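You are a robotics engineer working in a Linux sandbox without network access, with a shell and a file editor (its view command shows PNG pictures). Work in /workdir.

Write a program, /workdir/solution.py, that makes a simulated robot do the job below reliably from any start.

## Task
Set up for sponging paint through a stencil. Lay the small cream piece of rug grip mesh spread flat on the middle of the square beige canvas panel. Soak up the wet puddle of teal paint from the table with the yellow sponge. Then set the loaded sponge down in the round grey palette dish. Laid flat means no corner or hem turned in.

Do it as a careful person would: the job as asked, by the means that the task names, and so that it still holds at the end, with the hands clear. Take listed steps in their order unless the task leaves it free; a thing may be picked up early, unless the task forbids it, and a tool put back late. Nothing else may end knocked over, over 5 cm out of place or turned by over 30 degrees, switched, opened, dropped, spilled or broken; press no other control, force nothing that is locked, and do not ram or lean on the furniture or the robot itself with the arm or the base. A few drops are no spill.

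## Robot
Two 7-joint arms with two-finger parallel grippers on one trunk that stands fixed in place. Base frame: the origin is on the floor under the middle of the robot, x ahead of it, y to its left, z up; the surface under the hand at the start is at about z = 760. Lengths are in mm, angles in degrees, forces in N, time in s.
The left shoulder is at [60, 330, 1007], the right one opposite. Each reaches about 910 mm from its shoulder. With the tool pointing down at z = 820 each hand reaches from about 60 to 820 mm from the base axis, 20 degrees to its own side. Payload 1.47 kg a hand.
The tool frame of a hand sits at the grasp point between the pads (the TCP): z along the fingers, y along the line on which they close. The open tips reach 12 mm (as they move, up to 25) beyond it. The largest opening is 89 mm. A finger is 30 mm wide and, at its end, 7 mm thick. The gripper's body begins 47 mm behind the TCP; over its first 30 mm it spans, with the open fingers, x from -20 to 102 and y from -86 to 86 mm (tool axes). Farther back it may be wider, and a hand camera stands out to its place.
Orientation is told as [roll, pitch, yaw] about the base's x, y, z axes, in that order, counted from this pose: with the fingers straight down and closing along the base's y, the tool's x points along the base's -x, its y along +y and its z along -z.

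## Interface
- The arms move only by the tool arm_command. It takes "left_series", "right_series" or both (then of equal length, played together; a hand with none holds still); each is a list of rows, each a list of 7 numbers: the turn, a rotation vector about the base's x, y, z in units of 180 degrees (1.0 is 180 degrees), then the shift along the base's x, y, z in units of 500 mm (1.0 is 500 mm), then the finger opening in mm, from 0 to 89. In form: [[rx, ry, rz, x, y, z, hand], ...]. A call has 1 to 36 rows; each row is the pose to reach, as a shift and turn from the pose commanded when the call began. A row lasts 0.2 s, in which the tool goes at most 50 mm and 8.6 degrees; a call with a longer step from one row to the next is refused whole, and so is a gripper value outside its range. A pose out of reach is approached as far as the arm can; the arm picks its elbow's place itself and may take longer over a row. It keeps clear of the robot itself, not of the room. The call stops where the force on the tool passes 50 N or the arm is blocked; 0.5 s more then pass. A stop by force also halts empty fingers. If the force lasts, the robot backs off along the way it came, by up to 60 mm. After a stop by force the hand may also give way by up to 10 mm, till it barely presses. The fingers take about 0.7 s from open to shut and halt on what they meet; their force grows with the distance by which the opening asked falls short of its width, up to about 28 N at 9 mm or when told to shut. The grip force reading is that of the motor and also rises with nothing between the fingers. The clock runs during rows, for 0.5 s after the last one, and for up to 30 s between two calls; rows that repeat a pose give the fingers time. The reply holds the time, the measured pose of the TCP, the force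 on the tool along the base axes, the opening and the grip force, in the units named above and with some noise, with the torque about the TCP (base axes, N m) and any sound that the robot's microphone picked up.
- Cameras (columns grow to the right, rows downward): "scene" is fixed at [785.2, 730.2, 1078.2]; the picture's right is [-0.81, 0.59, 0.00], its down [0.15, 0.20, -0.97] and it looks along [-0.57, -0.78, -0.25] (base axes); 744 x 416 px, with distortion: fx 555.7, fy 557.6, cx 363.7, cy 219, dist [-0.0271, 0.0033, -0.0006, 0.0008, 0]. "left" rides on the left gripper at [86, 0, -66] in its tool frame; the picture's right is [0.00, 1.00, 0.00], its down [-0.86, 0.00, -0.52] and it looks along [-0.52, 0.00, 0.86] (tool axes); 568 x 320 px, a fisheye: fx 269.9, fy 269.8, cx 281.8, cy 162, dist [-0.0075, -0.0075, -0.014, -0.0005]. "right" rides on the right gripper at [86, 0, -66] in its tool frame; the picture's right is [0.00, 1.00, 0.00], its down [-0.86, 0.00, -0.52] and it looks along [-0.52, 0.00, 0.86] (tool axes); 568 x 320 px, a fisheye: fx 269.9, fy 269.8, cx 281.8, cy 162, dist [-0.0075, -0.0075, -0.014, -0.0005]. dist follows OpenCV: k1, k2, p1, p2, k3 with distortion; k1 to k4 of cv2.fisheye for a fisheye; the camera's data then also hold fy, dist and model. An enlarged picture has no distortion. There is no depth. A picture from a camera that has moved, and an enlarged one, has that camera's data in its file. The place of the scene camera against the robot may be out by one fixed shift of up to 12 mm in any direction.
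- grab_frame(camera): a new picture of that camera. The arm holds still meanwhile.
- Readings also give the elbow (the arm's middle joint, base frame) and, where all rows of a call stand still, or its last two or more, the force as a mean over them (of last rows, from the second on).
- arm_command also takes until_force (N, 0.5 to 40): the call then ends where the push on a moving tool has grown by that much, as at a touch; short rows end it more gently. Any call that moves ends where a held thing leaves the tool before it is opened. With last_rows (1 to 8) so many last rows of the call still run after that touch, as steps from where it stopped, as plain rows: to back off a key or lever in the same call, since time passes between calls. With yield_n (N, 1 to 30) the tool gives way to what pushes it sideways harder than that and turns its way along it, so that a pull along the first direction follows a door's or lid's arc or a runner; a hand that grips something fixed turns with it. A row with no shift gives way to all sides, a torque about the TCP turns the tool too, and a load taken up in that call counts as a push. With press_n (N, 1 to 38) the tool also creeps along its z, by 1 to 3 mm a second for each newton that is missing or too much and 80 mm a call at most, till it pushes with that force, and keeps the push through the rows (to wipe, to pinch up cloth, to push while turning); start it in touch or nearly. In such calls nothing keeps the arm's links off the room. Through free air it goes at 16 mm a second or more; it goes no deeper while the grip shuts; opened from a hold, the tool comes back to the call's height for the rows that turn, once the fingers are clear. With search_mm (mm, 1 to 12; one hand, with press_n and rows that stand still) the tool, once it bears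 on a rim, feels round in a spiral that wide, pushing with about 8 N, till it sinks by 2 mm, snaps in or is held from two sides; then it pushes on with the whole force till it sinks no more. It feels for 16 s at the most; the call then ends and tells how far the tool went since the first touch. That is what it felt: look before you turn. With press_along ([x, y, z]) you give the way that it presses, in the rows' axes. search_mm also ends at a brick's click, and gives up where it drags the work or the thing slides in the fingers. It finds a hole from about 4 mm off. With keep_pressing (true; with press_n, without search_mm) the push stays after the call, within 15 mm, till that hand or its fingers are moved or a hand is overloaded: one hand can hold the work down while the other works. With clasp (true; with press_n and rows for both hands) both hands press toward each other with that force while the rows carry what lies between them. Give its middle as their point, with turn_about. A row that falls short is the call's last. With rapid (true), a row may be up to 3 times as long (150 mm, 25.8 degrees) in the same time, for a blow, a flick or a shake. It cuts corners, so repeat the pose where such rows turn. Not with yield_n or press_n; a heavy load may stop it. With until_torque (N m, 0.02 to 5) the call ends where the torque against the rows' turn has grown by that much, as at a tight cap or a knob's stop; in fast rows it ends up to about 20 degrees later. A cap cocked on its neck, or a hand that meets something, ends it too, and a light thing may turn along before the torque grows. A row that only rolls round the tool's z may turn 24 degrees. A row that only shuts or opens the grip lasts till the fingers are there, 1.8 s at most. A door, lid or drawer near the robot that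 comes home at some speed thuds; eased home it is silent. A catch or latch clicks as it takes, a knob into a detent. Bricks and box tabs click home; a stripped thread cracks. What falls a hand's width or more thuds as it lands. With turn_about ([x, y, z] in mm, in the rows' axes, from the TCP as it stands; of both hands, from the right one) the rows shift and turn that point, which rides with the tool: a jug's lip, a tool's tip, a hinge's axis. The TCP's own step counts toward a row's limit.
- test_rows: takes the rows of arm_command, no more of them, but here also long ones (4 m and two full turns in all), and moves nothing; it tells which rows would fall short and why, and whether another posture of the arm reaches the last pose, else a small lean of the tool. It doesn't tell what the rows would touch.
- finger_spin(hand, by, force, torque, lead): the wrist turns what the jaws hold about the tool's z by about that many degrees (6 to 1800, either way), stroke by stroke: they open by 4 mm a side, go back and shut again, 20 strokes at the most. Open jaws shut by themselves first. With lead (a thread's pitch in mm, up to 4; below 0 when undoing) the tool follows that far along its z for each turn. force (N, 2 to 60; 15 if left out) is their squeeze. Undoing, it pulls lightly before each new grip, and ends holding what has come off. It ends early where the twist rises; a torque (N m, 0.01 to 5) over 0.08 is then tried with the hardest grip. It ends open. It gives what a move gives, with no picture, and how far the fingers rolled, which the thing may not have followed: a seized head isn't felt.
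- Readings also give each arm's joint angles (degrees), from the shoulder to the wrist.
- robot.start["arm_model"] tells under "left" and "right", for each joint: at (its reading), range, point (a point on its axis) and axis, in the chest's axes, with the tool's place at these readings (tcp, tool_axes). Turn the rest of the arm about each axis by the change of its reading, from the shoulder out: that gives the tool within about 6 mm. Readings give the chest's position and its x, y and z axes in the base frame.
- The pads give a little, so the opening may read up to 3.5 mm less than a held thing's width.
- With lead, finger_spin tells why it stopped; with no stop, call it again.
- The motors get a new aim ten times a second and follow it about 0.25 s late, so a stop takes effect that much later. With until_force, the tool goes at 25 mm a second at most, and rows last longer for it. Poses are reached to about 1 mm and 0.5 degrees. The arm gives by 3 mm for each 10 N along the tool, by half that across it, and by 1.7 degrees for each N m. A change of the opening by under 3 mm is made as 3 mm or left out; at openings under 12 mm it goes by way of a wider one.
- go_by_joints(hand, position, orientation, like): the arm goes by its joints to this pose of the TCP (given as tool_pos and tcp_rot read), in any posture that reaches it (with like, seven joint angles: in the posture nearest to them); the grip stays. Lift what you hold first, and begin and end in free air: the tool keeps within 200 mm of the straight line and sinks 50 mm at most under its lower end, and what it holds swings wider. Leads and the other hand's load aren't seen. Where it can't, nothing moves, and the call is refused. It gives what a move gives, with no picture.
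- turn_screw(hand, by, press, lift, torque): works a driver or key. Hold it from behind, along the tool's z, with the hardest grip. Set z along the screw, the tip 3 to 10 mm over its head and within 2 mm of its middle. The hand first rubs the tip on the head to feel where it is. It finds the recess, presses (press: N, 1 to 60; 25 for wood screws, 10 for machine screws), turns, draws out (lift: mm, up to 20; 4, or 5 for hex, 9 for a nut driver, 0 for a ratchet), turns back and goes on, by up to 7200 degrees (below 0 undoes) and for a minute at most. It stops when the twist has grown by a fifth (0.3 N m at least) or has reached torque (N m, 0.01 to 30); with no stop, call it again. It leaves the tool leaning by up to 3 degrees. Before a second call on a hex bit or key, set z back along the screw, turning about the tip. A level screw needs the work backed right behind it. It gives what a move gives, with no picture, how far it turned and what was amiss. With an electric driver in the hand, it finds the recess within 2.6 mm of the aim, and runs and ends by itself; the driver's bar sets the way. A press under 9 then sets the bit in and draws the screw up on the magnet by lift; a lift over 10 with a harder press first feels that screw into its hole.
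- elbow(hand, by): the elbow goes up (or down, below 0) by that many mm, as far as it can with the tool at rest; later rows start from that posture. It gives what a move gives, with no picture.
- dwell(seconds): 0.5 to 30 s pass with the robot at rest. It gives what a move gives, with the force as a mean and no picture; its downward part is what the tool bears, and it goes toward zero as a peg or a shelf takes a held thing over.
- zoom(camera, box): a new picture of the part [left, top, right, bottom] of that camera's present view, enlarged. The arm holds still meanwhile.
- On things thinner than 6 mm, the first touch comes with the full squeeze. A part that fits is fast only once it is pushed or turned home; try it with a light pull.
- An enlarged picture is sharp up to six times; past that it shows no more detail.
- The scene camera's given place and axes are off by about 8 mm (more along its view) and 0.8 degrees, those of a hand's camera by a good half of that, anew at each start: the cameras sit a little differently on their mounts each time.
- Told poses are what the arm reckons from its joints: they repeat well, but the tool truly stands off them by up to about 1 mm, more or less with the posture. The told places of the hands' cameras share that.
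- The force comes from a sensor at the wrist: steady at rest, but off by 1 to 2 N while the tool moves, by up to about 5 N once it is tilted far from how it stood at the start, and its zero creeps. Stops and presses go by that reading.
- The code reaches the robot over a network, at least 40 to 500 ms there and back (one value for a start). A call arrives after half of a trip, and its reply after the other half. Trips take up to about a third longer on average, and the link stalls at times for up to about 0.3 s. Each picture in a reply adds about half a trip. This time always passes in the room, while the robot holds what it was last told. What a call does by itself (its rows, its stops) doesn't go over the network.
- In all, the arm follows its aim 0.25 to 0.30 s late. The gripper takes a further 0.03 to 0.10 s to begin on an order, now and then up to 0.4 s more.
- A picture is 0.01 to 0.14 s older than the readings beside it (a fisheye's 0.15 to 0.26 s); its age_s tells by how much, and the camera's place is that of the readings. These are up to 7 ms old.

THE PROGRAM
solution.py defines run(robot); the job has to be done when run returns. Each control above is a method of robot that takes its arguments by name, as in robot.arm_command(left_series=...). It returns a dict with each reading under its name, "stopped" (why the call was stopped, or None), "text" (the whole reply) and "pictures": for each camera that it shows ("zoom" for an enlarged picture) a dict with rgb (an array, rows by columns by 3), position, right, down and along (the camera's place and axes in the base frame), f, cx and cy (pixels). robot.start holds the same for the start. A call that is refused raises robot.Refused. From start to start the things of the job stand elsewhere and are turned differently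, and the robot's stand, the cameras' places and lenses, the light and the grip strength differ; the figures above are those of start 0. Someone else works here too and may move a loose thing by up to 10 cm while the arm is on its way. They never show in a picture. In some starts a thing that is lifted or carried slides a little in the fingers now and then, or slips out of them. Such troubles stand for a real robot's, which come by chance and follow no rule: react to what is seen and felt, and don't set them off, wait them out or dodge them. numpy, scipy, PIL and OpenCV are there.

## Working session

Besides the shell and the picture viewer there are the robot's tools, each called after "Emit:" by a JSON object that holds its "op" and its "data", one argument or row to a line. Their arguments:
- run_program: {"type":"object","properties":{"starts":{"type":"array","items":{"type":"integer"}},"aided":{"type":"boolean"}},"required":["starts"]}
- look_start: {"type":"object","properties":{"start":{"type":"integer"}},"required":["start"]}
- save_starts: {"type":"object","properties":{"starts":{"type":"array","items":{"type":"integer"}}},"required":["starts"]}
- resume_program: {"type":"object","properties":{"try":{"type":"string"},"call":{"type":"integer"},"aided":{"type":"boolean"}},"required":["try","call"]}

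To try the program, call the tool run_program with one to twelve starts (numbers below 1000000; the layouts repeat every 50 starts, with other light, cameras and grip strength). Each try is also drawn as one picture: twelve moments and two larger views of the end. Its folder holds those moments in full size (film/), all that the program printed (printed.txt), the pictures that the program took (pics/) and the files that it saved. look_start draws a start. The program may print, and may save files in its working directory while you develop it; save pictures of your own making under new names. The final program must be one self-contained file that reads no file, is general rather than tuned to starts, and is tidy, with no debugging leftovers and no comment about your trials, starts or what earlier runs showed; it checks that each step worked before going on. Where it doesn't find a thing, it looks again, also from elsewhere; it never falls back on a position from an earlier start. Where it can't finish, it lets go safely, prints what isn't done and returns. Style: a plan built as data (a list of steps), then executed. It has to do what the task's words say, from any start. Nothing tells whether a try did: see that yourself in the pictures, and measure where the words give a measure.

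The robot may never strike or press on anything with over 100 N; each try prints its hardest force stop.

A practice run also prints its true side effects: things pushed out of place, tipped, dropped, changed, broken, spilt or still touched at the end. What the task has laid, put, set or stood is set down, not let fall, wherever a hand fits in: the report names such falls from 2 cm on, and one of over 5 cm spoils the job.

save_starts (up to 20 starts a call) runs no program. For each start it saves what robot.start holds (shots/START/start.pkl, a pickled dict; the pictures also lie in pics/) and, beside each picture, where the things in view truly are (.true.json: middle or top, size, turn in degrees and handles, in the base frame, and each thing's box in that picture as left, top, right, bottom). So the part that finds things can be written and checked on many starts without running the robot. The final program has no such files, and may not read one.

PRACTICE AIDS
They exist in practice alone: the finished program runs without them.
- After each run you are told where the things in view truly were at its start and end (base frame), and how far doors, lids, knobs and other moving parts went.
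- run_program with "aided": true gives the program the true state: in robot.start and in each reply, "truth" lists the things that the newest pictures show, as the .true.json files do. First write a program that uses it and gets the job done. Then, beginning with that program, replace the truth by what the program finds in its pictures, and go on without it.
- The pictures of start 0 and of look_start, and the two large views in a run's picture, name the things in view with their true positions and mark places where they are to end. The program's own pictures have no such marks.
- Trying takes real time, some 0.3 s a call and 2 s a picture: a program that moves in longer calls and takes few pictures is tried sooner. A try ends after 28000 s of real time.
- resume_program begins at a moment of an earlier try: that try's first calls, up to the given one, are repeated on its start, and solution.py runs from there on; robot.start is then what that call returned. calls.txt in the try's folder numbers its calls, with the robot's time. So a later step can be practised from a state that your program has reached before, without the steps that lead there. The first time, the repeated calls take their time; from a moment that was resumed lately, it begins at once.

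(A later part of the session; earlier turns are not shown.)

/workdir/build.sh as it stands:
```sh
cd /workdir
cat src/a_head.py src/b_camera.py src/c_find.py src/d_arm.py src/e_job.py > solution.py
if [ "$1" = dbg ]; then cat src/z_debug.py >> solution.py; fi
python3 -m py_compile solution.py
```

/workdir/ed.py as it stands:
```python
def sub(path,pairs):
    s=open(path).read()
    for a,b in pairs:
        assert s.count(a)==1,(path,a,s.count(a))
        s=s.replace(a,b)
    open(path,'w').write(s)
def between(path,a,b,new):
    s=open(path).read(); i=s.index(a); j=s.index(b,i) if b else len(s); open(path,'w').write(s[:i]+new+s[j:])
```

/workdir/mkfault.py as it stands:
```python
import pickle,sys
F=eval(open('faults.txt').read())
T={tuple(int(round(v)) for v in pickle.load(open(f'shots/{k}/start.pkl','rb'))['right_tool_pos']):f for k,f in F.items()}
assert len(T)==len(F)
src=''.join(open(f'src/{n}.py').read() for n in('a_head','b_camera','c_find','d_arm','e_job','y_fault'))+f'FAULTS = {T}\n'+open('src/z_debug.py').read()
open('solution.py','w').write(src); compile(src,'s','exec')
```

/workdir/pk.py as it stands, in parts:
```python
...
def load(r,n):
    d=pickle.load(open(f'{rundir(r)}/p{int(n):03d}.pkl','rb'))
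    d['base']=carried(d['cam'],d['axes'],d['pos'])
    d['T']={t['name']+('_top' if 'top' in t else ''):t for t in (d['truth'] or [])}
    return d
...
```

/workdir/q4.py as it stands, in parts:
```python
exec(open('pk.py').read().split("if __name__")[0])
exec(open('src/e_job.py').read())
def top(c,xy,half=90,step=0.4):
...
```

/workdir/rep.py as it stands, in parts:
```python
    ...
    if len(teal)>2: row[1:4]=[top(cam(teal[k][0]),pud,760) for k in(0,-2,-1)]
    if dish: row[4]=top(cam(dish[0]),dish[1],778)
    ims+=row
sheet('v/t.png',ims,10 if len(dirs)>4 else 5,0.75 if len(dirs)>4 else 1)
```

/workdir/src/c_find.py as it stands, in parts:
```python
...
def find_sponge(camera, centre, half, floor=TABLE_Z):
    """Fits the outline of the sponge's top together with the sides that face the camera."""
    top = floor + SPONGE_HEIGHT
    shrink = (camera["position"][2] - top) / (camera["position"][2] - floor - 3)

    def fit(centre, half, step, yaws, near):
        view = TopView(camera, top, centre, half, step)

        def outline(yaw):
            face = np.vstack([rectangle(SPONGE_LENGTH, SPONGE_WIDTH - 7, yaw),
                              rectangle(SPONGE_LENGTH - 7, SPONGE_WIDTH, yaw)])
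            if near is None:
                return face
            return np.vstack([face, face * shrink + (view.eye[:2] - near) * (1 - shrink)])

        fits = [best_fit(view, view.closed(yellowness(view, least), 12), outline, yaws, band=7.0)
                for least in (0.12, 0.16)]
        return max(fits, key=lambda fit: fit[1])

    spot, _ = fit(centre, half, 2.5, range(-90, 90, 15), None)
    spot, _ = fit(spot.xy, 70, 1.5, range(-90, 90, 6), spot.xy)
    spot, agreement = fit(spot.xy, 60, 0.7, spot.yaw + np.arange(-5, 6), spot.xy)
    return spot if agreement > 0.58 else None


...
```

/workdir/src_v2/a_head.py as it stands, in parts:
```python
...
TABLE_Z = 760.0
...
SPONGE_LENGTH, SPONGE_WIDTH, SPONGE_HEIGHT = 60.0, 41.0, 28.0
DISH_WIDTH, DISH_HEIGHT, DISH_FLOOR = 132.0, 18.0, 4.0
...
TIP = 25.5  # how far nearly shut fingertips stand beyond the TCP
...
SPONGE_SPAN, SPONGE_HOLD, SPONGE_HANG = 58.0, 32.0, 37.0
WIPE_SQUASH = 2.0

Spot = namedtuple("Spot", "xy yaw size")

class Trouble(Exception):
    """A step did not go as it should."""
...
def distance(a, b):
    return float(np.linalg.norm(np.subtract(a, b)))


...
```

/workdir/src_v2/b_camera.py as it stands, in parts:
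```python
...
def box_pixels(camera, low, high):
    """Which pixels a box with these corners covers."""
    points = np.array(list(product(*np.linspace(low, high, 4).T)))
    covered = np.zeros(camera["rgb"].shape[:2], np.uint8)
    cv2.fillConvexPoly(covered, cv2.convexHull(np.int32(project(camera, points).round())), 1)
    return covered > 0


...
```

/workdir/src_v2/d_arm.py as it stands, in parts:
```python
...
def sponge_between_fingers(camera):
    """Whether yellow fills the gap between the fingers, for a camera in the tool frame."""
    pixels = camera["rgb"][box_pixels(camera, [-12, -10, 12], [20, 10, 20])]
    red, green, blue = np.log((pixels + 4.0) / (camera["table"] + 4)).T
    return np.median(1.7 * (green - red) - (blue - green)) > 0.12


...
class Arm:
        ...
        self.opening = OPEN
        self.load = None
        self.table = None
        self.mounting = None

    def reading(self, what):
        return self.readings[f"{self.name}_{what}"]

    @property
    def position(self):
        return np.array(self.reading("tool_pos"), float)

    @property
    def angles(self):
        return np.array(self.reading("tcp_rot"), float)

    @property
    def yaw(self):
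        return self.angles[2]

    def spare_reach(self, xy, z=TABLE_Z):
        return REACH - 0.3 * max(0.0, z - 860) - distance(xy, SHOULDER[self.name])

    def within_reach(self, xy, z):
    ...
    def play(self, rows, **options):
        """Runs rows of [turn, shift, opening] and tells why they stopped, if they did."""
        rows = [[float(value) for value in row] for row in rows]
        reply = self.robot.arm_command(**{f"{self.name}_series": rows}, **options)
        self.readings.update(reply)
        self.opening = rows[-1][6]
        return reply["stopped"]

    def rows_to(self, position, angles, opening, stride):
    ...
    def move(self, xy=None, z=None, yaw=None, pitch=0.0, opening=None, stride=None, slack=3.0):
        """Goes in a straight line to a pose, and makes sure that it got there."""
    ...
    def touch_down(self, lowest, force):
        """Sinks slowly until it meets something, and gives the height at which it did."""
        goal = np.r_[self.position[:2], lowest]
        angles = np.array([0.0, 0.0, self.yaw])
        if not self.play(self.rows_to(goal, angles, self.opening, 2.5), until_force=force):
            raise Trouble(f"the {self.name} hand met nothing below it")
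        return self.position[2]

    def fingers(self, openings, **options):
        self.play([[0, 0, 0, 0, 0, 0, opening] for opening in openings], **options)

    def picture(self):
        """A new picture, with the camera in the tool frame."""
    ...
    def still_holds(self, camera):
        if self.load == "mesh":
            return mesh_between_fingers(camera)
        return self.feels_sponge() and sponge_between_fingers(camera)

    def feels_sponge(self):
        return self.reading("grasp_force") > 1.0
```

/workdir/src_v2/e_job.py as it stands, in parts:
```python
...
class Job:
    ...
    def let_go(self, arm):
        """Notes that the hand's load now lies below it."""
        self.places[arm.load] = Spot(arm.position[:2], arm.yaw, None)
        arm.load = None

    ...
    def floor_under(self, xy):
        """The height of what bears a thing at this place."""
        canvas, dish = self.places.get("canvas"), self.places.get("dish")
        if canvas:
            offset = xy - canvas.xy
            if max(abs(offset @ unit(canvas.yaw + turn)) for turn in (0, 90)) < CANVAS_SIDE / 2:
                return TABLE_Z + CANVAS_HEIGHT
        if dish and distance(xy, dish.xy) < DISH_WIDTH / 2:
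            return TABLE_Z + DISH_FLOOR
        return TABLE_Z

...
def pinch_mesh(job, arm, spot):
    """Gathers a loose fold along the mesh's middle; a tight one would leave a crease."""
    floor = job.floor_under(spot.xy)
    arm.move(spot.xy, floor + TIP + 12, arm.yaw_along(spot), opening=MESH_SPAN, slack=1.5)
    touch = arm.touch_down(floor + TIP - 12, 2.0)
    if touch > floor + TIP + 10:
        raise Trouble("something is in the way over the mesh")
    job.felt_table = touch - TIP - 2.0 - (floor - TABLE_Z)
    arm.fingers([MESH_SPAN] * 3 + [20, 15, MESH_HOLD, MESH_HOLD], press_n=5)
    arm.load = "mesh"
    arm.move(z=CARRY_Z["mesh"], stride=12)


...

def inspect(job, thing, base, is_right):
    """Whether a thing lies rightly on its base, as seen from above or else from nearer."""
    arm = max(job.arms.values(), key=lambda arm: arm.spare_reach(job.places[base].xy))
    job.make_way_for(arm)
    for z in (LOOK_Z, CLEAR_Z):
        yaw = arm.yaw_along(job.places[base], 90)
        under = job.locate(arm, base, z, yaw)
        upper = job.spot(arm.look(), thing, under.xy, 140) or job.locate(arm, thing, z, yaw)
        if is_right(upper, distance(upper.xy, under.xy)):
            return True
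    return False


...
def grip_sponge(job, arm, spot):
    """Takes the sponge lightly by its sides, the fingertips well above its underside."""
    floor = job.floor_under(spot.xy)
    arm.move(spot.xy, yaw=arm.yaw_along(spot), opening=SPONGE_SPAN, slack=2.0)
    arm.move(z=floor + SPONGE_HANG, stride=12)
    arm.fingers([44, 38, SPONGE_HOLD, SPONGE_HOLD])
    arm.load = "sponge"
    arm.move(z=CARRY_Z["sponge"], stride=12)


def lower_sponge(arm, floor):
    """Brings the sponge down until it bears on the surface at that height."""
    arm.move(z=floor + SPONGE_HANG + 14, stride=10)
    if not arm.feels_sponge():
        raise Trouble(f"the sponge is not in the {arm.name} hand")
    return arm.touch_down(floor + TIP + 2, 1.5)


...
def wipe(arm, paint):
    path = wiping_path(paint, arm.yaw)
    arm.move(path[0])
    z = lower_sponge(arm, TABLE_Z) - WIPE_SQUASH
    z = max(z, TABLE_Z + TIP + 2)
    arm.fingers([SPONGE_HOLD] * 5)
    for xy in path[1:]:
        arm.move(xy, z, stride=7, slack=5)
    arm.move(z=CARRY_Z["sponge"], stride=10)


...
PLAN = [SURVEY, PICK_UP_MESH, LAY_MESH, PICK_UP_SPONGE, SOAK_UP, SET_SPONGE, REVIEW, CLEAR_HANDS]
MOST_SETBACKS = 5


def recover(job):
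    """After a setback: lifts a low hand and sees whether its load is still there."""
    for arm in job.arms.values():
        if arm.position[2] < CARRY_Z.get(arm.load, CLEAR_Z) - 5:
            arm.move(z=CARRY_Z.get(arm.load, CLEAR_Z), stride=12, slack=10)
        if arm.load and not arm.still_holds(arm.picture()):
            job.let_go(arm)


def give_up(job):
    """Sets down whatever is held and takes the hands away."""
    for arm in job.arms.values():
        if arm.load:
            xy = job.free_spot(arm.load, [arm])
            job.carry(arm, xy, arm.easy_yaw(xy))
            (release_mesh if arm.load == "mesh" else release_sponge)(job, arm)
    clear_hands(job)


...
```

```bash
cd /workdir && sed -i 's/agreement > 0.58/agreement > 0.55/' src/c_find.py && cat > g4.py <<'E'
exec(open('pk.py').read().split("if __name__")[0])
for D in sorted(glob.glob('runs/01[1-4]_*')):
    H=[];M=[];Em=[]
    for p in sorted(glob.glob(D+'/p0*.pkl')):
        d=pickle.load(open(p,'rb')); c=d['cam']
        if d['load']=='sponge':
            pixels = c["rgb"][box_pixels(c, [-12, -10, 12], [20, 10, 20])]
            r,g,b = np.log((pixels + 4.0) / (c["table"] + 4)).T
            H.append(round(float(np.median(1.7*(g-r)-(b-g))),2))
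        if d['load']=='mesh':
            light = np.log(cv2.GaussianBlur(c["rgb"][..., 2].astype(np.float32), (0, 0), 1.0) + 4)
            edges = abs(cv2.Sobel(light, cv2.CV_32F, 1, 0)) / 8
            ahead = box_pixels(c, [24, -12, 24], [30, 12, 40]); beside = box_pixels(c, [24, -36, 24], [30, 36, 40]); beside &= ~box_pixels(c, [20, -22, 20], [34, 22, 44])
            M.append(round(float(np.percentile(edges[ahead], 85)/( 2 * np.percentile(edges[beside], 60) + 0.005)),2))
    print(D[5:],H,M)
E
python3 g4.py
```

```text
011_start0 [0.25, 0.23, 0.23, 0.23, 0.23, 0.23, 0.23, 0.24, 0.25] [3.13, 2.8]
011_start1 [0.23, 0.22, 0.21, 0.23, 0.23] [3.0, 6.04]
011_start2 [0.19, 0.21, 0.2, 0.22, 0.19] [4.68, 2.2]
011_start3 [0.23, 0.22, 0.23, 0.24, 0.25] [3.15, 3.39]
012_start10 [0.23, 0.24, 0.23, 0.24, 0.24, 0.24, 0.23, 0.24, 0.23] [3.16, 2.23]
012_start11 [0.25, 0.24, 0.24, 0.24, 0.25, 0.24, 0.24, 0.25, 0.22] [3.87, 2.7]
012_start12 [0.2, 0.18, 0.17, 0.19, 0.18] [6.36, 5.08]
012_start13 [0.24, 0.22, 0.22, 0.23, 0.22, 0.23, 0.22, 0.23, 0.21] [3.16, 2.02]
012_start4 [0.23, 0.22, 0.22, 0.24, 0.23, 0.23, 0.22, 0.23, 0.22] [6.08, 3.31]
012_start5 [0.2, 0.23, 0.21, 0.23, 0.23, 0.22, 0.21, 0.22, 0.21] [2.4, 1.86]
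012_start6 [0.24, 0.23, 0.23, 0.23, 0.24, 0.23, 0.23, 0.23, 0.22] [2.05, 1.92]
012_start7 [0.22, 0.2, 0.2, 0.21, 0.21, 0.21, 0.21, 0.21, 0.19] [4.65, 2.53]
012_start8 [0.23, 0.23, 0.24, 0.23, 0.24, 0.23, 0.24, 0.23, 0.23] [3.94, 5.63]
012_start9 [0.2, 0.24, 0.22, 0.24, 0.23, 0.23, 0.21, 0.24, 0.21] [4.91, 5.12, 4.58]
013_start14 [0.22, 0.23, 0.24, 0.23, 0.24, 0.23, 0.24, 0.25] [2.81, 3.03]
013_start15 [0.22, 0.23, 0.23, 0.23, 0.23, 0.22, 0.23, 0.22, 0.22] [5.34, 2.91]
013_start16 [0.24, 0.25, 0.24, 0.24, 0.24, 0.24, 0.24, 0.24] [4.31, 3.71]
013_start17 [0.25, 0.24, 0.24, 0.24, 0.23, 0.23, 0.24, 0.23] [3.57, 4.12]
013_start18 [0.23, 0.22, 0.22, 0.22, 0.21, 0.21, 0.22, 0.21] [3.55, 3.81]
013_start19 [0.19, 0.21, 0.2, 0.21, 0.2, 0.2, 0.2, 0.19] [2.71, 2.46]
013_start20 [0.24, 0.24, 0.24, 0.24, 0.24, 0.24, 0.24, 0.23] [4.38, 3.28]
013_start21 [0.19, 0.2, 0.22, 0.22, 0.2, 0.22, 0.2, 0.2] [3.47, 2.37]
014_start22 [0.24, 0.24, 0.26, 0.24, 0.25, 0.25, 0.24, 0.23, 0.23, 0.24] [7.33, 6.9, 6.85, 2.89, 1.95]
014_start23 [0.25, 0.24, 0.25, 0.24, 0.24, 0.24, 0.24, 0.23, 0.22] [2.94, 9.37, 3.39]
014_start24 [0.2, 0.21, 0.23, 0.21, 0.23, 0.23, 0.21, 0.05, 0.05, 0.2, 0.2] [3.65, 0.66, 0.58, 5.64, 3.55]
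014_start25 [0.2, 0.2, 0.24, 0.25, 0.25, 0.25, 0.24, 0.24, 0.25, 0.23, 0.22, 0.23] [6.97, 9.07, 6.14, 4.34]
014_start26 [0.17, 0.17, 0.19, 0.17, 0.19, 0.19, 0.17, 0.17] [1.84, 1.59, 2.64, 1.7]
014_start27 [0.2, 0.22, 0.24, 0.22, 0.23, 0.22, 0.25, 0.24, 0.22, 0.24, 0.22, 0.2] [4.42, 3.33]
014_start28 [0.22, 0.23, 0.23, 0.23, 0.23, 0.25, 0.24, 0.23, 0.23, 0.24, 0.22] [3.82, 4.8, 2.24, 1.94]
014_start29 [] [3.17, 0.62, 0.58]
```

```bash
cd /workdir && cat > e8.py <<'E'
from ed import *
sub('src/d_arm.py',[
("(blue - green)) > 0.12","(blue - green)) > 0.09"),
('''        """Sinks slowly until it meets something, and gives the height at which it did."""
        goal = np.r_[self.position[:2], lowest]
        angles = np.array([0.0, 0.0, self.yaw])
        if not self.play(self.rows_to(goal, angles, self.opening, 2.5), until_force=force):
            raise Trouble(f"the {self.name} hand met nothing below it")
        return self.position[2]
''','''        """Sinks slowly until it meets something; gives the height at which it did, or None."""
        goal = np.r_[self.position[:2], lowest]
        angles = np.array([0.0, 0.0, self.yaw])
        met = self.play(self.rows_to(goal, angles, self.opening, 2.5), until_force=force)
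        return self.position[2] if met else None
'''),
('''    def fingers(self, openings, **options):
        self.play([[0, 0, 0, 0, 0, 0, opening] for opening in openings], **options)
''','''    def fingers(self, openings, **options):
        self.play([[0, 0, 0, 0, 0, 0, opening] for opening in openings], **options)
'''),
('''        return self.feels_sponge() and sponge_between_fingers(camera)

    def feels_sponge(self):
        return self.reading("grasp_force") > 1.0
''','''        return self.reading("grasp_force") > FIRM_GRIP and sponge_between_fingers(camera)


'''),
])
sub('src/a_head.py',[("WIPE_SQUASH = 2.0\n","WIPE_SQUASH = 2.0\nEMPTY_GRIP, FIRM_GRIP = 0.5, 1.8  # grip forces on the sponge\n")])
sub('src/e_job.py',[
('''        if dish and distance(xy, dish.xy) < DISH_WIDTH / 2:
            return TABLE_Z + DISH_FLOOR
''','''        if dish:
            beyond_rim = distance(xy, dish.xy) - DISH_WIDTH / 2
            if beyond_rim < 18:
                return TABLE_Z + (DISH_FLOOR if beyond_rim < -32 else DISH_HEIGHT / 2)
'''),
('''        """The height of what bears a thing at this place."""''',
 '''        """The height of what bears a thing at this place; on the dish's rim it lies aslant."""'''),
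('''    if touch > floor + TIP + 10:
        raise Trouble("something is in the way over the mesh")
''','''    if touch is None or touch > floor + TIP + 10:
        raise Trouble("the fingers did not land where the mesh should lie")
'''),
('''    """Brings the sponge down until it bears on the surface at that height."""
    arm.move(z=floor + SPONGE_HANG + 14, stride=10)
    if not arm.feels_sponge():
        raise Trouble(f"the sponge is not in the {arm.name} hand")
    return arm.touch_down(floor + TIP + 2, 1.5)
''','''    """Brings the sponge down onto a surface; gives the height of the touch, or None."""
    arm.move(z=floor + SPONGE_HANG + 14, stride=10)
    if arm.reading("grasp_force") < EMPTY_GRIP:
        return None
    return arm.touch_down(floor + TIP + 2, 1.5)
'''),
('''    z = lower_sponge(arm, TABLE_Z) - WIPE_SQUASH
    z = max(z, TABLE_Z + TIP + 2)
''','''    touch = lower_sponge(arm, TABLE_Z)
    if touch is None:
        raise Trouble("the sponge did not meet the table")
    z = max(touch - WIPE_SQUASH, TABLE_Z + TIP + 2)
'''),
('''    """After a setback: lifts a low hand and sees whether its load is still there."""''',
 '''    """After a setback: lifts a low hand, and lets go low down of a load that is not surely held."""'''),
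('''        if arm.load and not arm.still_holds(arm.picture()):
            job.let_go(arm)
''','''        if arm.load and not arm.still_holds(arm.picture()):
            RELEASES[arm.load](job, arm)
'''),
('''            (release_mesh if arm.load == "mesh" else release_sponge)(job, arm)
''','''            RELEASES[arm.load](job, arm)
'''),
('''MOST_SETBACKS = 5
''','''RELEASES = {"mesh": release_mesh, "sponge": release_sponge}
MOST_SETBACKS = 5
'''),
])
E
python3 e8.py && grep -n "" src/d_arm.py | tail -8; grep -n "FAULT drop_sponge" -A30 runs/014_start24/log.txt | cut -c1-170;  grep -n "FAULT drop_over" -A30 runs/014_start27/log.txt | cut -c1-170
```

```text
147:        return carried(camera, self.axes(), self.position)
148:
149:    def still_holds(self, camera):
150:        if self.load == "mesh":
151:            return mesh_between_fingers(camera)
152:        return self.reading("grasp_force") > FIRM_GRIP and sponge_between_fingers(camera)
153:
154:
133:FAULT drop_sponge (0, -66)
134-   130.9 l n22  [517.3, 428.4, 831.8] [-0.1, 0.2, 70.0] F[-0.2, 0.0, 0.0] gap 33.6 gf 4.0 j7 -125.8 
135-   132.4 l n3  [517.3, 428.4, 831.8] [-0.1, 0.2, 70.0] F[-0.1, -0.1, -0.1] gap 53.5 gf 0.0 j7 -125.8 
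136-   133.9 l n3  [517.3, 428.4, 831.9] [-0.1, 0.2, 70.0] F[-0.2, -0.1, 0.1] gap 31.7 gf 0.5 j7 -125.8 
137-   135.2 l n3  [517.5, 495.9, 832.2] [0.2, -0.1, 70.0] F[-0.1, -0.2, -0.2] gap 31.7 gf 0.1 j7 -134.3 
138-   136.1 l n1  [516.7, 495.7, 832.0] [-0.1, 0.1, 69.9] F[-0.1, 0.3, -0.4] gap 31.7 gf 0.0 j7 -134.8 
139-   PIC 25 left sponge rel [ 47.6 -23.   39.1]
140-   HOLDS sponge False
141-setback: set the sponge down in the dish: the sponge is not in the left hand
142-   PIC 26 left sponge rel [ 47.6 -23.   39.1]
143-   HOLDS sponge False
144-   137.5 l n1  [516.5, 495.8, 870.3] [0.1, -0.4, 69.9] F[-0.3, 0.0, -0.2] gap 31.7 gf 0.0 j7 -132.6 
145-   138.4 l n1  [516.3, 495.6, 910.1] [-0.1, 0.4, 69.9] F[-0.4, -0.2, -0.4] gap 88.8 gf 0.0 j7 -132.4 
146-   PIC 27 left 
147-   SPOT sponge ([529.7, 459.1], -73.0, '') err [5.7 2.1] top 809.0
148-   140.4 l n5  [530.3, 459.2, 909.8] [-0.2, -0.2, 107.2] F[-0.3, 0.0, -0.2] gap 88.8 gf 0.0 j7 -89.8 
149-   PIC 28 left 
150-   SPOT sponge ([525.4, 460.0], -79.0, '') err [1.4 3. ] top 809.0
151-   141.8 l n2  [525.4, 459.4, 838.9] [0.3, -0.2, 101.0] F[-0.2, 0.3, 0.2] gap 88.8 gf 0.1 j7 -98.2 
152-   PIC 29 left 
153-   SPOT sponge ([525.2, 459.7], -78.0, '') err [1.2 2.7] top 809.0
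154-   143.4 l n3  [525.4, 459.8, 837.7] [-0.3, 0.2, 101.5] F[-0.2, 0.0, -0.2] gap 58.1 gf 0.1 j7 -98.2 
155-   145.6 l n4  [524.9, 460.9, 801.2] [0.3, -0.2, 101.6] F[0.0, 0.1, -0.2] gap 58.1 gf 0.1 j7 -99.3 
156-   148.6 l n4  [525.5, 460.9, 801.2] [0.2, -0.2, 101.6] F[-0.4, 0.4, 1.5] gap 30.7 gf 5.9 j7 -99.2 
157-   150.4 l n3  [524.8, 460.8, 831.9] [0.0, 0.2, 101.6] F[-0.1, -0.1, -0.4] gap 33.6 gf 4.5 j7 -98.4 
158-   PIC 30 left sponge rel [ 3.7  0.6 16.9]
159-   HOLDS sponge True
160-done: pick up the sponge
161-   152.3 l n5  [516.9, 495.6, 832.5] [0.0, 0.2, 70.1] F[-0.2, -0.1, -0.3] gap 33.6 gf 4.8 j7 -133.4 
162-   153.2 l n1  [517.0, 495.6, 831.4] [0.0, 0.1, 70.2] F[-0.1, -0.3, -0.3] gap 33.6 gf 4.9 j7 -133.2 
163-   PIC 31 left sponge rel [ 4.   0.7 17.4]
72:FAULT drop_over_puddle 1
73-   68.3 l n5  [449.3, 49.0, 832.1] [0.0, 0.3, 14.2] F[0.3, -0.1, 0.2] gap 32.9 gf 4.2 j7 -128.7 
74-   69.8 l n3  [449.2, 49.2, 832.1] [-0.1, 0.3, 14.2] F[0.3, -0.1, 0.2] gap 54.0 gf 0.0 j7 -128.8 
75-   71.4 l n3  [449.2, 49.2, 832.1] [-0.1, 0.3, 14.2] F[0.1, -0.1, 0.2] gap 31.9 gf 0.0 j7 -128.8 
76-   72.3 l n1  [448.4, 47.6, 831.9] [-0.1, -0.4, 14.3] F[0.2, 0.0, 0.1] gap 31.9 gf 0.0 j7 -127.7 
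77-   73.7 l n3  [448.5, 47.2, 811.7] [-0.1, 0.3, 14.2] F[0.4, 0.0, 1.4] gap 31.9 gf 0.1 j7 -128.2 
78-setback: soak up the puddle: the sponge is not in the left hand
79-   74.9 l n2  [448.3, 47.9, 831.5] [0.3, 0.0, 14.2] F[0.3, -0.1, 0.2] gap 31.9 gf 0.1 j7 -127.8 
80-   PIC 14 left sponge rel [-0.5 -1.3 57.5]
81-   HOLDS sponge False
82-   76.2 l n1  [448.4, 48.5, 869.6] [-0.3, 0.1, 14.3] F[0.1, -0.1, 0.5] gap 31.9 gf 0.0 j7 -129.0 
83-   77.7 l n1  [448.2, 47.3, 910.1] [0.3, -0.1, 14.0] F[0.3, 0.0, 0.2] gap 88.3 gf 0.0 j7 -129.0 
84-   PIC 15 left 
85-   SPOT sponge ([449.5, 46.8], 16.0, '') err [ 0.5 -0.2] top 788.0
86-   79.3 l n2  [449.6, 46.6, 837.9] [-0.1, -0.1, 15.9] F[0.1, -0.1, 0.2] gap 88.3 gf 0.1 j7 -126.3 
87-   PIC 16 left 
88-   SPOT sponge ([449.5, 46.8], 16.0, '') err [ 0.5 -0.2] top 788.0
89-   81.0 l n3  [449.6, 46.6, 838.2] [-0.1, -0.1, 15.9] F[0.2, 0.0, 0.3] gap 58.3 gf 0.1 j7 -126.3 
90-   82.8 l n4  [449.5, 47.1, 796.6] [0.2, 0.2, 15.9] F[0.5, -0.4, 0.3] gap 58.3 gf 0.0 j7 -126.7 
91-   84.5 l n4  [450.0, 46.9, 798.2] [0.2, 0.2, 15.9] F[0.1, -0.1, 2.4] gap 30.8 gf 5.3 j7 -126.7 
92-   85.9 l n3  [449.0, 47.2, 830.4] [-0.1, -0.1, 15.9] F[0.2, 0.0, 0.0] gap 30.8 gf 4.6 j7 -126.9 
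93-   PIC 17 left sponge rel [ 0.1 -0.1 25.4]
94-   HOLDS sponge True
95-done: pick up the sponge
96-   88.2 l n5  [498.6, -44.1, 832.0] [-0.1, -0.1, 14.2] F[0.2, 0.2, 0.3] gap 30.8 gf 4.6 j7 -122.6 
97-   PIC 18 left sponge rel [ 0.6  0.3 26. ]
98-   HOLDS sponge True
99-   TEAL 1789
100-   91.1 l n9  [448.3, 151.2, 832.4] [0.1, 0.2, 14.2] F[0.3, -0.3, 0.1] gap 30.8 gf 4.9 j7 -140.8 
101-   PIC 19 left sponge rel [ 0.2 -0.2 26.4]
102-   HOLDS sponge True
```

```bash
cd /workdir && cat > e9.py <<'E'
from ed import *
sub('src/d_arm.py',[
('''    @property
    def yaw(self):
        return self.angles[2]
''','''    @property
    def yaw(self):
        return self.angles[2]

    @property
    def grip(self):
        return self.reading("grasp_force")
'''),
('self.reading("grasp_force") > FIRM_GRIP','self.grip > FIRM_GRIP'),
])
sub('src/e_job.py',[
('''    arm.fingers([44, 38, SPONGE_HOLD, SPONGE_HOLD])
''','''    arm.fingers([44, 38, SPONGE_HOLD, SPONGE_HOLD])
    while arm.grip < 1.5 * FIRM_GRIP and arm.opening > SPONGE_HEIGHT - 6:
        arm.fingers([arm.opening - 4] * 3)
'''),
('''    arm.move(z=floor + SPONGE_HANG + 14, stride=10)
    if arm.reading("grasp_force") < EMPTY_GRIP:
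        return None
    return arm.touch_down(floor + TIP + 2, 1.5)
''','''    arm.move(z=floor + SPONGE_HANG + 14, stride=10)
    return arm.touch_down(floor + TIP + 2, 1.5)
'''),
('''    lower_sponge(arm, floor)
    job.let_go(arm)
''','''    if arm.grip > EMPTY_GRIP:
        lower_sponge(arm, floor)
    job.let_go(arm)
'''),
('''    if touch is None:
        raise Trouble("the sponge did not meet the table")
''','''    if touch is None or arm.grip < EMPTY_GRIP:
        raise Trouble("the sponge was not brought onto the table")
'''),
("    arm.fingers([SPONGE_HOLD] * 5)\n","    arm.fingers([arm.opening] * 5)\n"),
('''"""After a setback: lifts a low hand, and lets go low down of a load that is not surely held."""''',
 '''"""After a setback: lifts a low hand, and sets down a load that is not surely held."""'''),
('''def inspect(job, thing, base, is_right):''','''def inspect(job, thing, base, is_right):'''),
])
E
python3 e9.py && cat > faults.txt <<'E'
{26: {'lay_off': (0, -70), 'set_off': (50, 30)},
 28: {'drop_mesh': (0, 0), 'grip_high': 12},
 24: {'set_off': (-20, -72), 'grip_high': 8},
 27: {'drop_over_puddle': 1, 'drop_sponge': (-45, 0)}}
E
python3 mkfault.py && sh -c 'awk "length>100" src/[a-e]*.py'
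```

```text
# Ways to look at one place: the hand's shift (ahead, aside), its rise and pitch, the width searched.
```

Emit:
{"op": "run_program", "data": {
  "starts": [24,26,27,28],
  "aided": true
}}

```text
start 24: the program ran to its end; ended at 176 s after 124 calls; force stops 0; side effects: none; picture: runs/015_start24/film.png
truly, at the start (base frame, mm): rug grip mesh middle [495.0, 170.0, 761.0], its own corners [[472.0, 203.0, 761.0], [461.0, 148.0, 761.0], [522.0, 136.0, 761.0], [533.0, 191.0, 761.0]], 100% lying open; canvas face top [475.0, -310.0, 764.0], turned -90.0 degrees; sponge middle [503.0, -137.0, 774.0]; palette top [522.0, 496.0, 764.0], turned 93.0 degrees; canvas panel middle [475.0, -310.0, 762.0], turned -90.0 degrees; brayer roller middle [650.0, -315.0, 775.0], turned to 0.3 degrees (shut 0.0, open 360.0); palette middle [522.0, 496.0, 769.0], turned 93.0 degrees; brayer middle [645.0, -381.0, 771.0], turned 86.0 degrees; gear stamp middle [765.0, -305.0, 773.0], turned -86.0 degrees
truly, at the end (base frame, mm): rug grip mesh middle [477.0, -309.0, 765.0], its own corners [[504.0, -280.0, 765.0], [449.0, -281.0, 765.0], [451.0, -344.0, 765.0], [506.0, -342.0, 765.0]], 100% lying open; canvas face top [475.0, -310.0, 764.0], turned -90.0 degrees; sponge middle [518.0, 487.0, 778.0]; palette top [522.0, 496.0, 764.0], turned 93.0 degrees; canvas panel middle [475.0, -310.0, 762.0], turned -90.0 degrees; palette middle [522.0, 496.0, 769.0], turned 93.0 degrees; brayer middle [645.0, -381.0, 771.0], turned 86.0 degrees; brayer roller middle [650.0, -315.0, 775.0], turned to 0.3 degrees (shut 0.0, open 360.0)
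truly, parts that move: brayer roller turns from 0 (shut) to 360 (open) degrees: 0.3 at the start, 0.3 to 0.3 on the way, 0.3 at the end; white paint flip lid turns from 0 (shut) to 160 (open) degrees: -0 at the start, -0 to -0 on the way, -0 at the end; teal paint flip lid turns from 0 (shut) to 160 (open) degrees: -0 at the start, -0 to -0 on the way, -0 at the end; sepia ink pad lid turns from 0 (shut) to 170 (open) degrees: -0 at the start, -0 to -0 on the way, -0 at the end
FAULT grip_high 8
FAULT set_off (-20, -72)
setback: set the sponge down in the dish: the check failed

start 26: the program ran to its end; ended at 215 s after 147 calls; force stops 0; side effects: none; picture: runs/015_start26/film.png
truly, at the start (base frame, mm): rug grip mesh middle [445.0, 120.0, 761.0], its own corners [[422.0, 153.0, 761.0], [411.0, 98.0, 761.0], [472.0, 86.0, 761.0], [483.0, 141.0, 761.0]], 100% lying open; canvas face top [425.0, -360.0, 764.0], turned -90.0 degrees; sponge middle [422.0, -168.0, 774.0]; palette top [420.0, 387.0, 764.0], turned -134.0 degrees; brayer roller middle [600.0, -365.0, 775.0], turned to 0.3 degrees (shut 0.0, open 360.0); gear stamp middle [715.0, -355.0, 773.0], turned -86.0 degrees; canvas panel middle [425.0, -360.0, 762.0], turned -90.0 degrees; brayer middle [595.0, -431.0, 771.0], turned 86.0 degrees; clock stamp middle [710.0, -430.0, 773.0], turned -97.0 degrees; sepia ink pad lid middle [824.0, -385.0, 776.0], turned to -0.0 degrees (shut 0.0, open 170.0); sepia ink pad middle [827.0, -385.0, 767.0], turned -90.0 degrees; teal paint flip lid middle [872.0, -146.0, 855.0], turned to -0.0 degrees (shut 0.0, open 160.0); bottle cap middle [873.0, -145.0, 846.0], turned -23.0 degrees; white paint flip lid middle [881.0, -113.0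, 855.0], turned to -0.0 degrees (shut 0.0, open 160.0); bottle cap middle [881.0, -112.0, 846.0], turned -13.0 degrees; paint bottle middle [873.0, -145.0, 805.0], turned -23.0 degrees
truly, at the end (base frame, mm): rug grip mesh middle [426.0, -360.0, 765.0], its own corners [[454.0, -330.0, 765.0], [398.0, -331.0, 765.0], [399.0, -393.0, 765.0], [455.0, -393.0, 765.0]], 100% lying open; canvas face top [425.0, -360.0, 764.0], turned -90.0 degrees; sponge middle [421.0, 386.0, 778.0]; palette top [420.0, 387.0, 764.0], turned -134.0 degrees; palette middle [420.0, 387.0, 769.0], turned -134.0 degrees; canvas panel middle [425.0, -360.0, 762.0], turned -90.0 degrees; brayer middle [595.0, -431.0, 771.0], turned 86.0 degrees; brayer roller middle [600.0, -365.0, 775.0], turned to 0.3 degrees (shut 0.0, open 360.0)
truly, parts that move: brayer roller turns from 0 (shut) to 360 (open) degrees: 0.3 at the start, 0.3 to 0.3 on the way, 0.3 at the end; sepia ink pad lid turns from 0 (shut) to 170 (open) degrees: -0 at the start, -0 to -0 on the way, -0 at the end; teal paint flip lid turns from 0 (shut) to 160 (open) degrees: -0 at the start, -0 to -0 on the way, -0 at the end; white paint flip lid turns from 0 (shut) to 160 (open) degrees: -0 at the start, -0 to -0 on the way, -0 at the end
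FAULT lay_off (0, -70)
setback: lay the mesh flat on the middle of the canvas: the check failed
FAULT set_off (50, 30)
setback: set the sponge down in the dish: the check failed

start 27: the program ran to its end; ended at 239 s after 144 calls; force stops 0; side effects: none; picture: runs/015_start27/film.png
truly, at the start (base frame, mm): rug grip mesh middle [495.0, 220.0, 761.0], its own corners [[472.0, 253.0, 761.0], [461.0, 198.0, 761.0], [522.0, 186.0, 761.0], [533.0, 241.0, 761.0]], 100% lying open; canvas face top [475.0, -260.0, 764.0], turned -90.0 degrees; sponge middle [366.0, -114.0, 774.0]; palette top [422.0, 494.0, 764.0], turned -50.0 degrees; canvas panel middle [475.0, -260.0, 762.0], turned -90.0 degrees; brayer roller middle [650.0, -265.0, 775.0], turned to 0.3 degrees (shut 0.0, open 360.0); brayer middle [645.0, -331.0, 771.0], turned 86.0 degrees; palette middle [422.0, 494.0, 769.0], turned -50.0 degrees; gear stamp middle [765.0, -255.0, 773.0], turned -86.0 degrees
truly, at the end (base frame, mm): rug grip mesh middle [474.0, -262.0, 765.0], its own corners [[506.0, -237.0, 765.0], [451.0, -229.0, 765.0], [442.0, -291.0, 765.0], [497.0, -299.0, 765.0]], 100% lying open; canvas face top [475.0, -260.0, 764.0], turned -90.0 degrees; sponge middle [421.0, 488.0, 778.0]; palette top [425.0, 494.0, 764.0], turned -50.0 degrees; palette middle [425.0, 494.0, 769.0], turned -50.0 degrees; canvas panel middle [475.0, -260.0, 762.0], turned -90.0 degrees; brayer middle [645.0, -331.0, 771.0], turned 86.0 degrees
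truly, parts that move: brayer roller turns from 0 (shut) to 360 (open) degrees: 0.3 at the start, 0.3 to 0.3 on the way, 0.3 at the end; sepia ink pad lid turns from 0 (shut) to 170 (open) degrees: -0 at the start, -0 to -0 on the way, -0 at the end
FAULT drop_over_puddle 1
setback: soak up the puddle: the sponge was not brought onto the table
FAULT drop_sponge (-45, 0)
setback: set the sponge down in the dish: the sponge is not in the left hand

start 28: the program ran to its end; ended at 198 s after 122 calls; force stops 0; side effects: none; picture: runs/015_start28/film.png
truly, at the start (base frame, mm): rug grip mesh middle [445.0, 120.0, 761.0], its own corners [[422.0, 153.0, 761.0], [411.0, 98.0, 761.0], [472.0, 86.0, 761.0], [483.0, 141.0, 761.0]], 100% lying open; canvas face top [425.0, -360.0, 764.0], turned -90.0 degrees; sponge middle [323.0, -205.0, 774.0]; palette top [438.0, 529.0, 764.0], turned 150.0 degrees; brayer roller middle [600.0, -365.0, 775.0], turned to 0.3 degrees (shut 0.0, open 360.0); canvas panel middle [425.0, -360.0, 762.0], turned -90.0 degrees; brayer middle [595.0, -431.0, 771.0], turned 86.0 degrees; gear stamp middle [715.0, -355.0, 773.0], turned -86.0 degrees; clock stamp middle [710.0, -430.0, 773.0], turned -97.0 degrees; sepia ink pad lid middle [824.0, -385.0, 776.0], turned to -0.0 degrees (shut 0.0, open 170.0); sepia ink pad middle [827.0, -385.0, 767.0], turned -90.0 degrees; teal paint flip lid middle [872.0, -146.0, 855.0], turned to -0.0 degrees (shut 0.0, open 160.0); bottle cap middle [873.0, -145.0, 846.0], turned -23.0 degrees; journal page middle [749.0, 18.0, 761.0], its own corners [[620.0, 109.0, 761.0], [631.0, -73.0, 761.0], [873.0, -63.0, 761.0], [870.0, 119.0, 761.0]], 100% lying open; craft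 mat middle [753.0, 10.0, 760.0], its own corners [[550.0, 262.0, 760.0], [550.0, -242.0, 760.0], [956.0, -242.0, 760.0], [956.0, 262.0, 760.0]], 100% lying open; white paint flip lid middle [881.0, -113.0, 855.0], turned to -0.0 degrees (shut 0.0, open 160.0)
truly, at the end (base frame, mm): rug grip mesh middle [420.0, -362.0, 765.0], its own corners [[449.0, -335.0, 765.0], [393.0, -332.0, 765.0], [390.0, -394.0, 765.0], [446.0, -397.0, 765.0]], 100% lying open; canvas face top [425.0, -360.0, 764.0], turned -90.0 degrees; sponge middle [437.0, 525.0, 778.0]; palette top [438.0, 529.0, 764.0], turned 150.0 degrees; canvas panel middle [425.0, -360.0, 762.0], turned -90.0 degrees; palette middle [438.0, 529.0, 769.0], turned 150.0 degrees; brayer middle [595.0, -431.0, 771.0], turned 86.0 degrees; brayer roller middle [600.0, -365.0, 775.0], turned to 0.3 degrees (shut 0.0, open 360.0)
truly, parts that move: brayer roller turns from 0 (shut) to 360 (open) degrees: 0.3 at the start, 0.3 to 0.3 on the way, 0.3 at the end; sepia ink pad lid turns from 0 (shut) to 170 (open) degrees: -0 at the start, -0 to -0 on the way, -0 at the end; teal paint flip lid turns from 0 (shut) to 160 (open) degrees: -0 at the start, -0 to -0 on the way, -0 at the end; white paint flip lid turns from 0 (shut) to 160 (open) degrees: -0 at the start, -0 to -0 on the way, -0 at the end
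FAULT drop_mesh (0, 0)
FAULT grip_high 12
setback: soak up the puddle: the sponge is not in the left hand
```

```bash
cd /workdir && sh build.sh dbg && python3 rep.py 15; grep -n "FAULT grip_high" -A32 runs/015_start28/log.txt | cut -c1-150; grep -n "FAULT drop_mesh" -A12 runs/015_start28/log.txt | cut -c1-150
```

```text
015_start24 j7max 156.9 pinch ['9.1'] teal [4278, 4433, 9, 8, 0, 0] spread [0.92, 0.9, 0.85, 0.78] none 0 ['setback: set the sponge down in the dish: the check failed']
015_start26 j7max 153.2 pinch ['11.2', '11.2'] teal [4113, 4460, 4, 3, 2, 2] spread [0.92, 0.85, 0.64, 0.13, 0.56, 0.76, 0.83, 0.61, 0.67] none 0 ['setback: lay the mesh flat on the middle of the canvas: the check failed', 'setback: set the sponge down in the dish: the check failed']
015_start27 j7max 157.5 pinch ['10.4'] teal [4190, 4383, 1534, 1351, 5, 12, 0, 0] spread [0.9, 0.91, 0.88, 0.92] none 0 ['setback: soak up the puddle: the sponge was not brought onto the table', 'setback: set the sponge down in the dish: the sponge is not in the left hand']
015_start28 j7max 153.4 pinch ['10.8'] teal [4109, 4325, 0, 3, 0, 0, 0, 0] spread [0.98, 0.9, 0.87, 0.89] none 0 ['setback: soak up the puddle: the sponge is not in the left hand']
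58:FAULT grip_high 12
59-   59.2 l n3  [322.1, -205.9, 837.9] [-0.1, -0.2, -14.0] F[0.0, -0.1, -0.1] gap 58.0 gf 0.0 j7 -126.2 
60-   60.5 l n3  [321.8, -206.1, 808.6] [-0.1, -0.2, -13.9] F[-0.1, -0.1, 0.0] gap 58.0 gf 0.0 j7 -125.7 
61-   62.3 l n4  [322.2, -206.4, 809.4] [0.1, 0.1, -14.0] F[0.0, -0.1, 2.0] gap 31.6 gf 2.4 j7 -125.9 
62-   64.3 l n3  [321.9, -206.4, 809.8] [0.0, 0.0, -13.9] F[0.1, -0.1, 2.5] gap 26.8 gf 2.5 j7 -125.8 
63-   65.8 l n3  [322.0, -206.5, 809.9] [0.0, 0.0, -13.9] F[0.1, 0.0, 3.0] gap 24.0 gf 2.6 j7 -125.7 
64-   67.2 l n3  [322.4, -206.3, 810.2] [0.0, -0.1, -14.0] F[-0.1, -0.3, 3.1] gap 19.2 gf 3.7 j7 -125.8 
65-   68.3 l n2  [322.4, -205.4, 829.5] [0.0, 0.0, -13.9] F[0.3, 0.0, -0.1] gap 18.8 gf 3.0 j7 -126.0 
66-   PIC 11 left sponge rel [-0.5  0.5 38.5]
67-   HOLDS sponge True
68-done: pick up the sponge
69-   70.1 l n5  [424.4, -153.7, 832.8] [-0.3, 0.2, 1.5] F[-0.2, -0.1, 0.1] gap 18.8 gf 2.2 j7 -123.3 
70-   PIC 12 left sponge rel [-0.8  0.9 38.8]
71-   HOLDS sponge True
72-   TEAL 4109
73-   72.7 l n9  [420.5, 47.4, 832.5] [0.2, -0.1, 1.5] F[0.0, -0.2, 0.4] gap 18.8 gf 2.8 j7 -139.7 
74-   PIC 13 left sponge rel [-0.4  0.4 39.5]
75-   HOLDS sponge True
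76-   TEAL 4325
77-   74.9 l n5  [397.0, -52.7, 831.9] [-0.2, 0.1, 1.4] F[-0.3, -0.2, 0.1] gap 18.8 gf 2.6 j7 -129.2 
78-   76.2 l n3  [397.3, -53.5, 812.0] [0.4, 0.0, 1.4] F[-0.2, 0.2, 1.7] gap 18.8 gf 2.5 j7 -128.2 
79-   77.4 l n10 {'until_force': 1.5} [397.3, -53.5, 811.0] [0.4, 0.0, 1.4] F[0.0, -0.1, 2.3] gap 18.8 gf 3.3 j7 -128.1 stopped in row 3 (left hand): 
80-   79.0 l n5  [397.4, -53.6, 811.2] [0.4, 0.0, 1.4] F[0.0, 0.1, 2.3] gap 18.8 gf 2.9 j7 -128.1 
81-   80.9 l n6  [385.7, -89.6, 808.8] [-0.1, -0.1, 1.5] F[0.5, 1.6, 3.6] gap 18.8 gf 2.2 j7 -124.3 
82-   83.7 l n11  [382.4, -18.5, 809.6] [-0.6, -0.1, 1.3] F[0.2, -1.8, 3.1] gap 18.8 gf 2.4 j7 -130.4 
83-   85.2 l n4  [408.3, -14.5, 808.9] [0.3, 0.3, 1.0] F[-2.2, -0.9, 4.1] gap 18.8 gf 2.5 j7 -132.9 
84-   88.0 l n11  [413.7, -87.9, 809.1] [0.5, 0.0, 1.2] F[-0.1, 1.9, 3.6] gap 18.8 gf 2.5 j7 -127.1 
85-   89.2 l n3  [419.8, -105.9, 809.1] [-0.1, 0.0, 1.3] F[-0.4, 1.8, 3.5] gap 18.8 gf 2.2 j7 -126.5 
86-   93.1 l n16  [417.3, -1.8, 809.4] [-0.6, -0.2, 1.1] F[0.2, -1.9, 3.3] gap 18.8 gf 2.3 j7 -135.1 
87-   94.6 l n4  [397.6, 1.4, 809.2] [0.0, 0.0, 1.4] F[2.2, -0.8, 3.7] gap 18.8 gf 2.7 j7 -133.0 
88-   98.4 l n16  [397.9, -104.3, 807.9] [0.5, 0.3, 1.4] F[0.2, 2.3, 4.4] gap 18.8 gf 2.7 j7 -124.3 
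89-   99.7 l n3  [378.3, -107.5, 809.1] [0.1, -0.3, 1.4] F[2.0, 0.8, 3.6] gap 18.8 gf 2.6 j7 -121.9 
90-   103.5 l n16  [373.9, -2.5, 809.8] [-0.7, 0.1, 1.1] F[0.1, -2.2, 3.5] gap 18.8 gf 2.8 j7 -131.8 
31:FAULT drop_mesh (0, 0)
32-   33.8 r n20  [420.6, -364.2, 837.1] [-0.3, -0.3, -89.0] F[0.0, 0.1, -0.4] gap 10.3 gf 0.2 j7 -78.2 
33-   35.2 r n3  [420.9, -363.9, 837.2] [-0.3, -0.4, -89.0] F[0.2, 0.2, -0.1] gap 32.4 gf 0.0 j7 -78.1 
34-   36.7 r n3  [420.9, -363.9, 837.2] [-0.3, -0.4, -89.0] F[0.0, 0.1, -0.3] gap 11.5 gf 0.1 j7 -78.1 
35-   37.6 r n1  [421.1, -363.2, 837.2] [0.4, 0.1, -89.0] F[0.0, 0.2, 0.0] gap 11.5 gf 0.0 j7 -78.1 
36-   38.4 r n1  [420.8, -363.4, 836.9] [-0.1, -0.3, -89.0] F[0.0, -0.6, -0.3] gap 11.5 gf 0.1 j7 -76.9 
37-   PIC 6 right mesh [420.0, -362.0, 765.0] top 765.0 low [765.0, 765.0, 765.0, 765.0]
38-   HOLDS mesh True
39-   SPOT canvas ([425.0, -359.1], 1.0, '') err [0.  0.9] top None
40-   39.9 r n3  [425.3, -358.9, 837.2] [0.0, 0.2, -88.9] F[-0.2, 0.1, -0.2] gap 11.5 gf 0.1 j7 -77.8 
41-   41.7 r n6  [425.1, -358.4, 806.7] [0.0, 0.2, -88.9] F[-0.1, -0.2, 0.2] gap 11.5 gf 0.0 j7 -84.4 
42-   44.0 r n6  [425.1, -358.3, 806.7] [0.0, 0.2, -88.9] F[0.1, -0.1, 0.1] gap 35.5 gf 0.1 j7 -84.4 
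43-   45.6 r n4  [425.6, -358.3, 853.7] [-0.1, -0.2, -89.0] F[-0.2, 0.1, -0.4] gap 35.5 gf 0.1 j7 -76.3 
```

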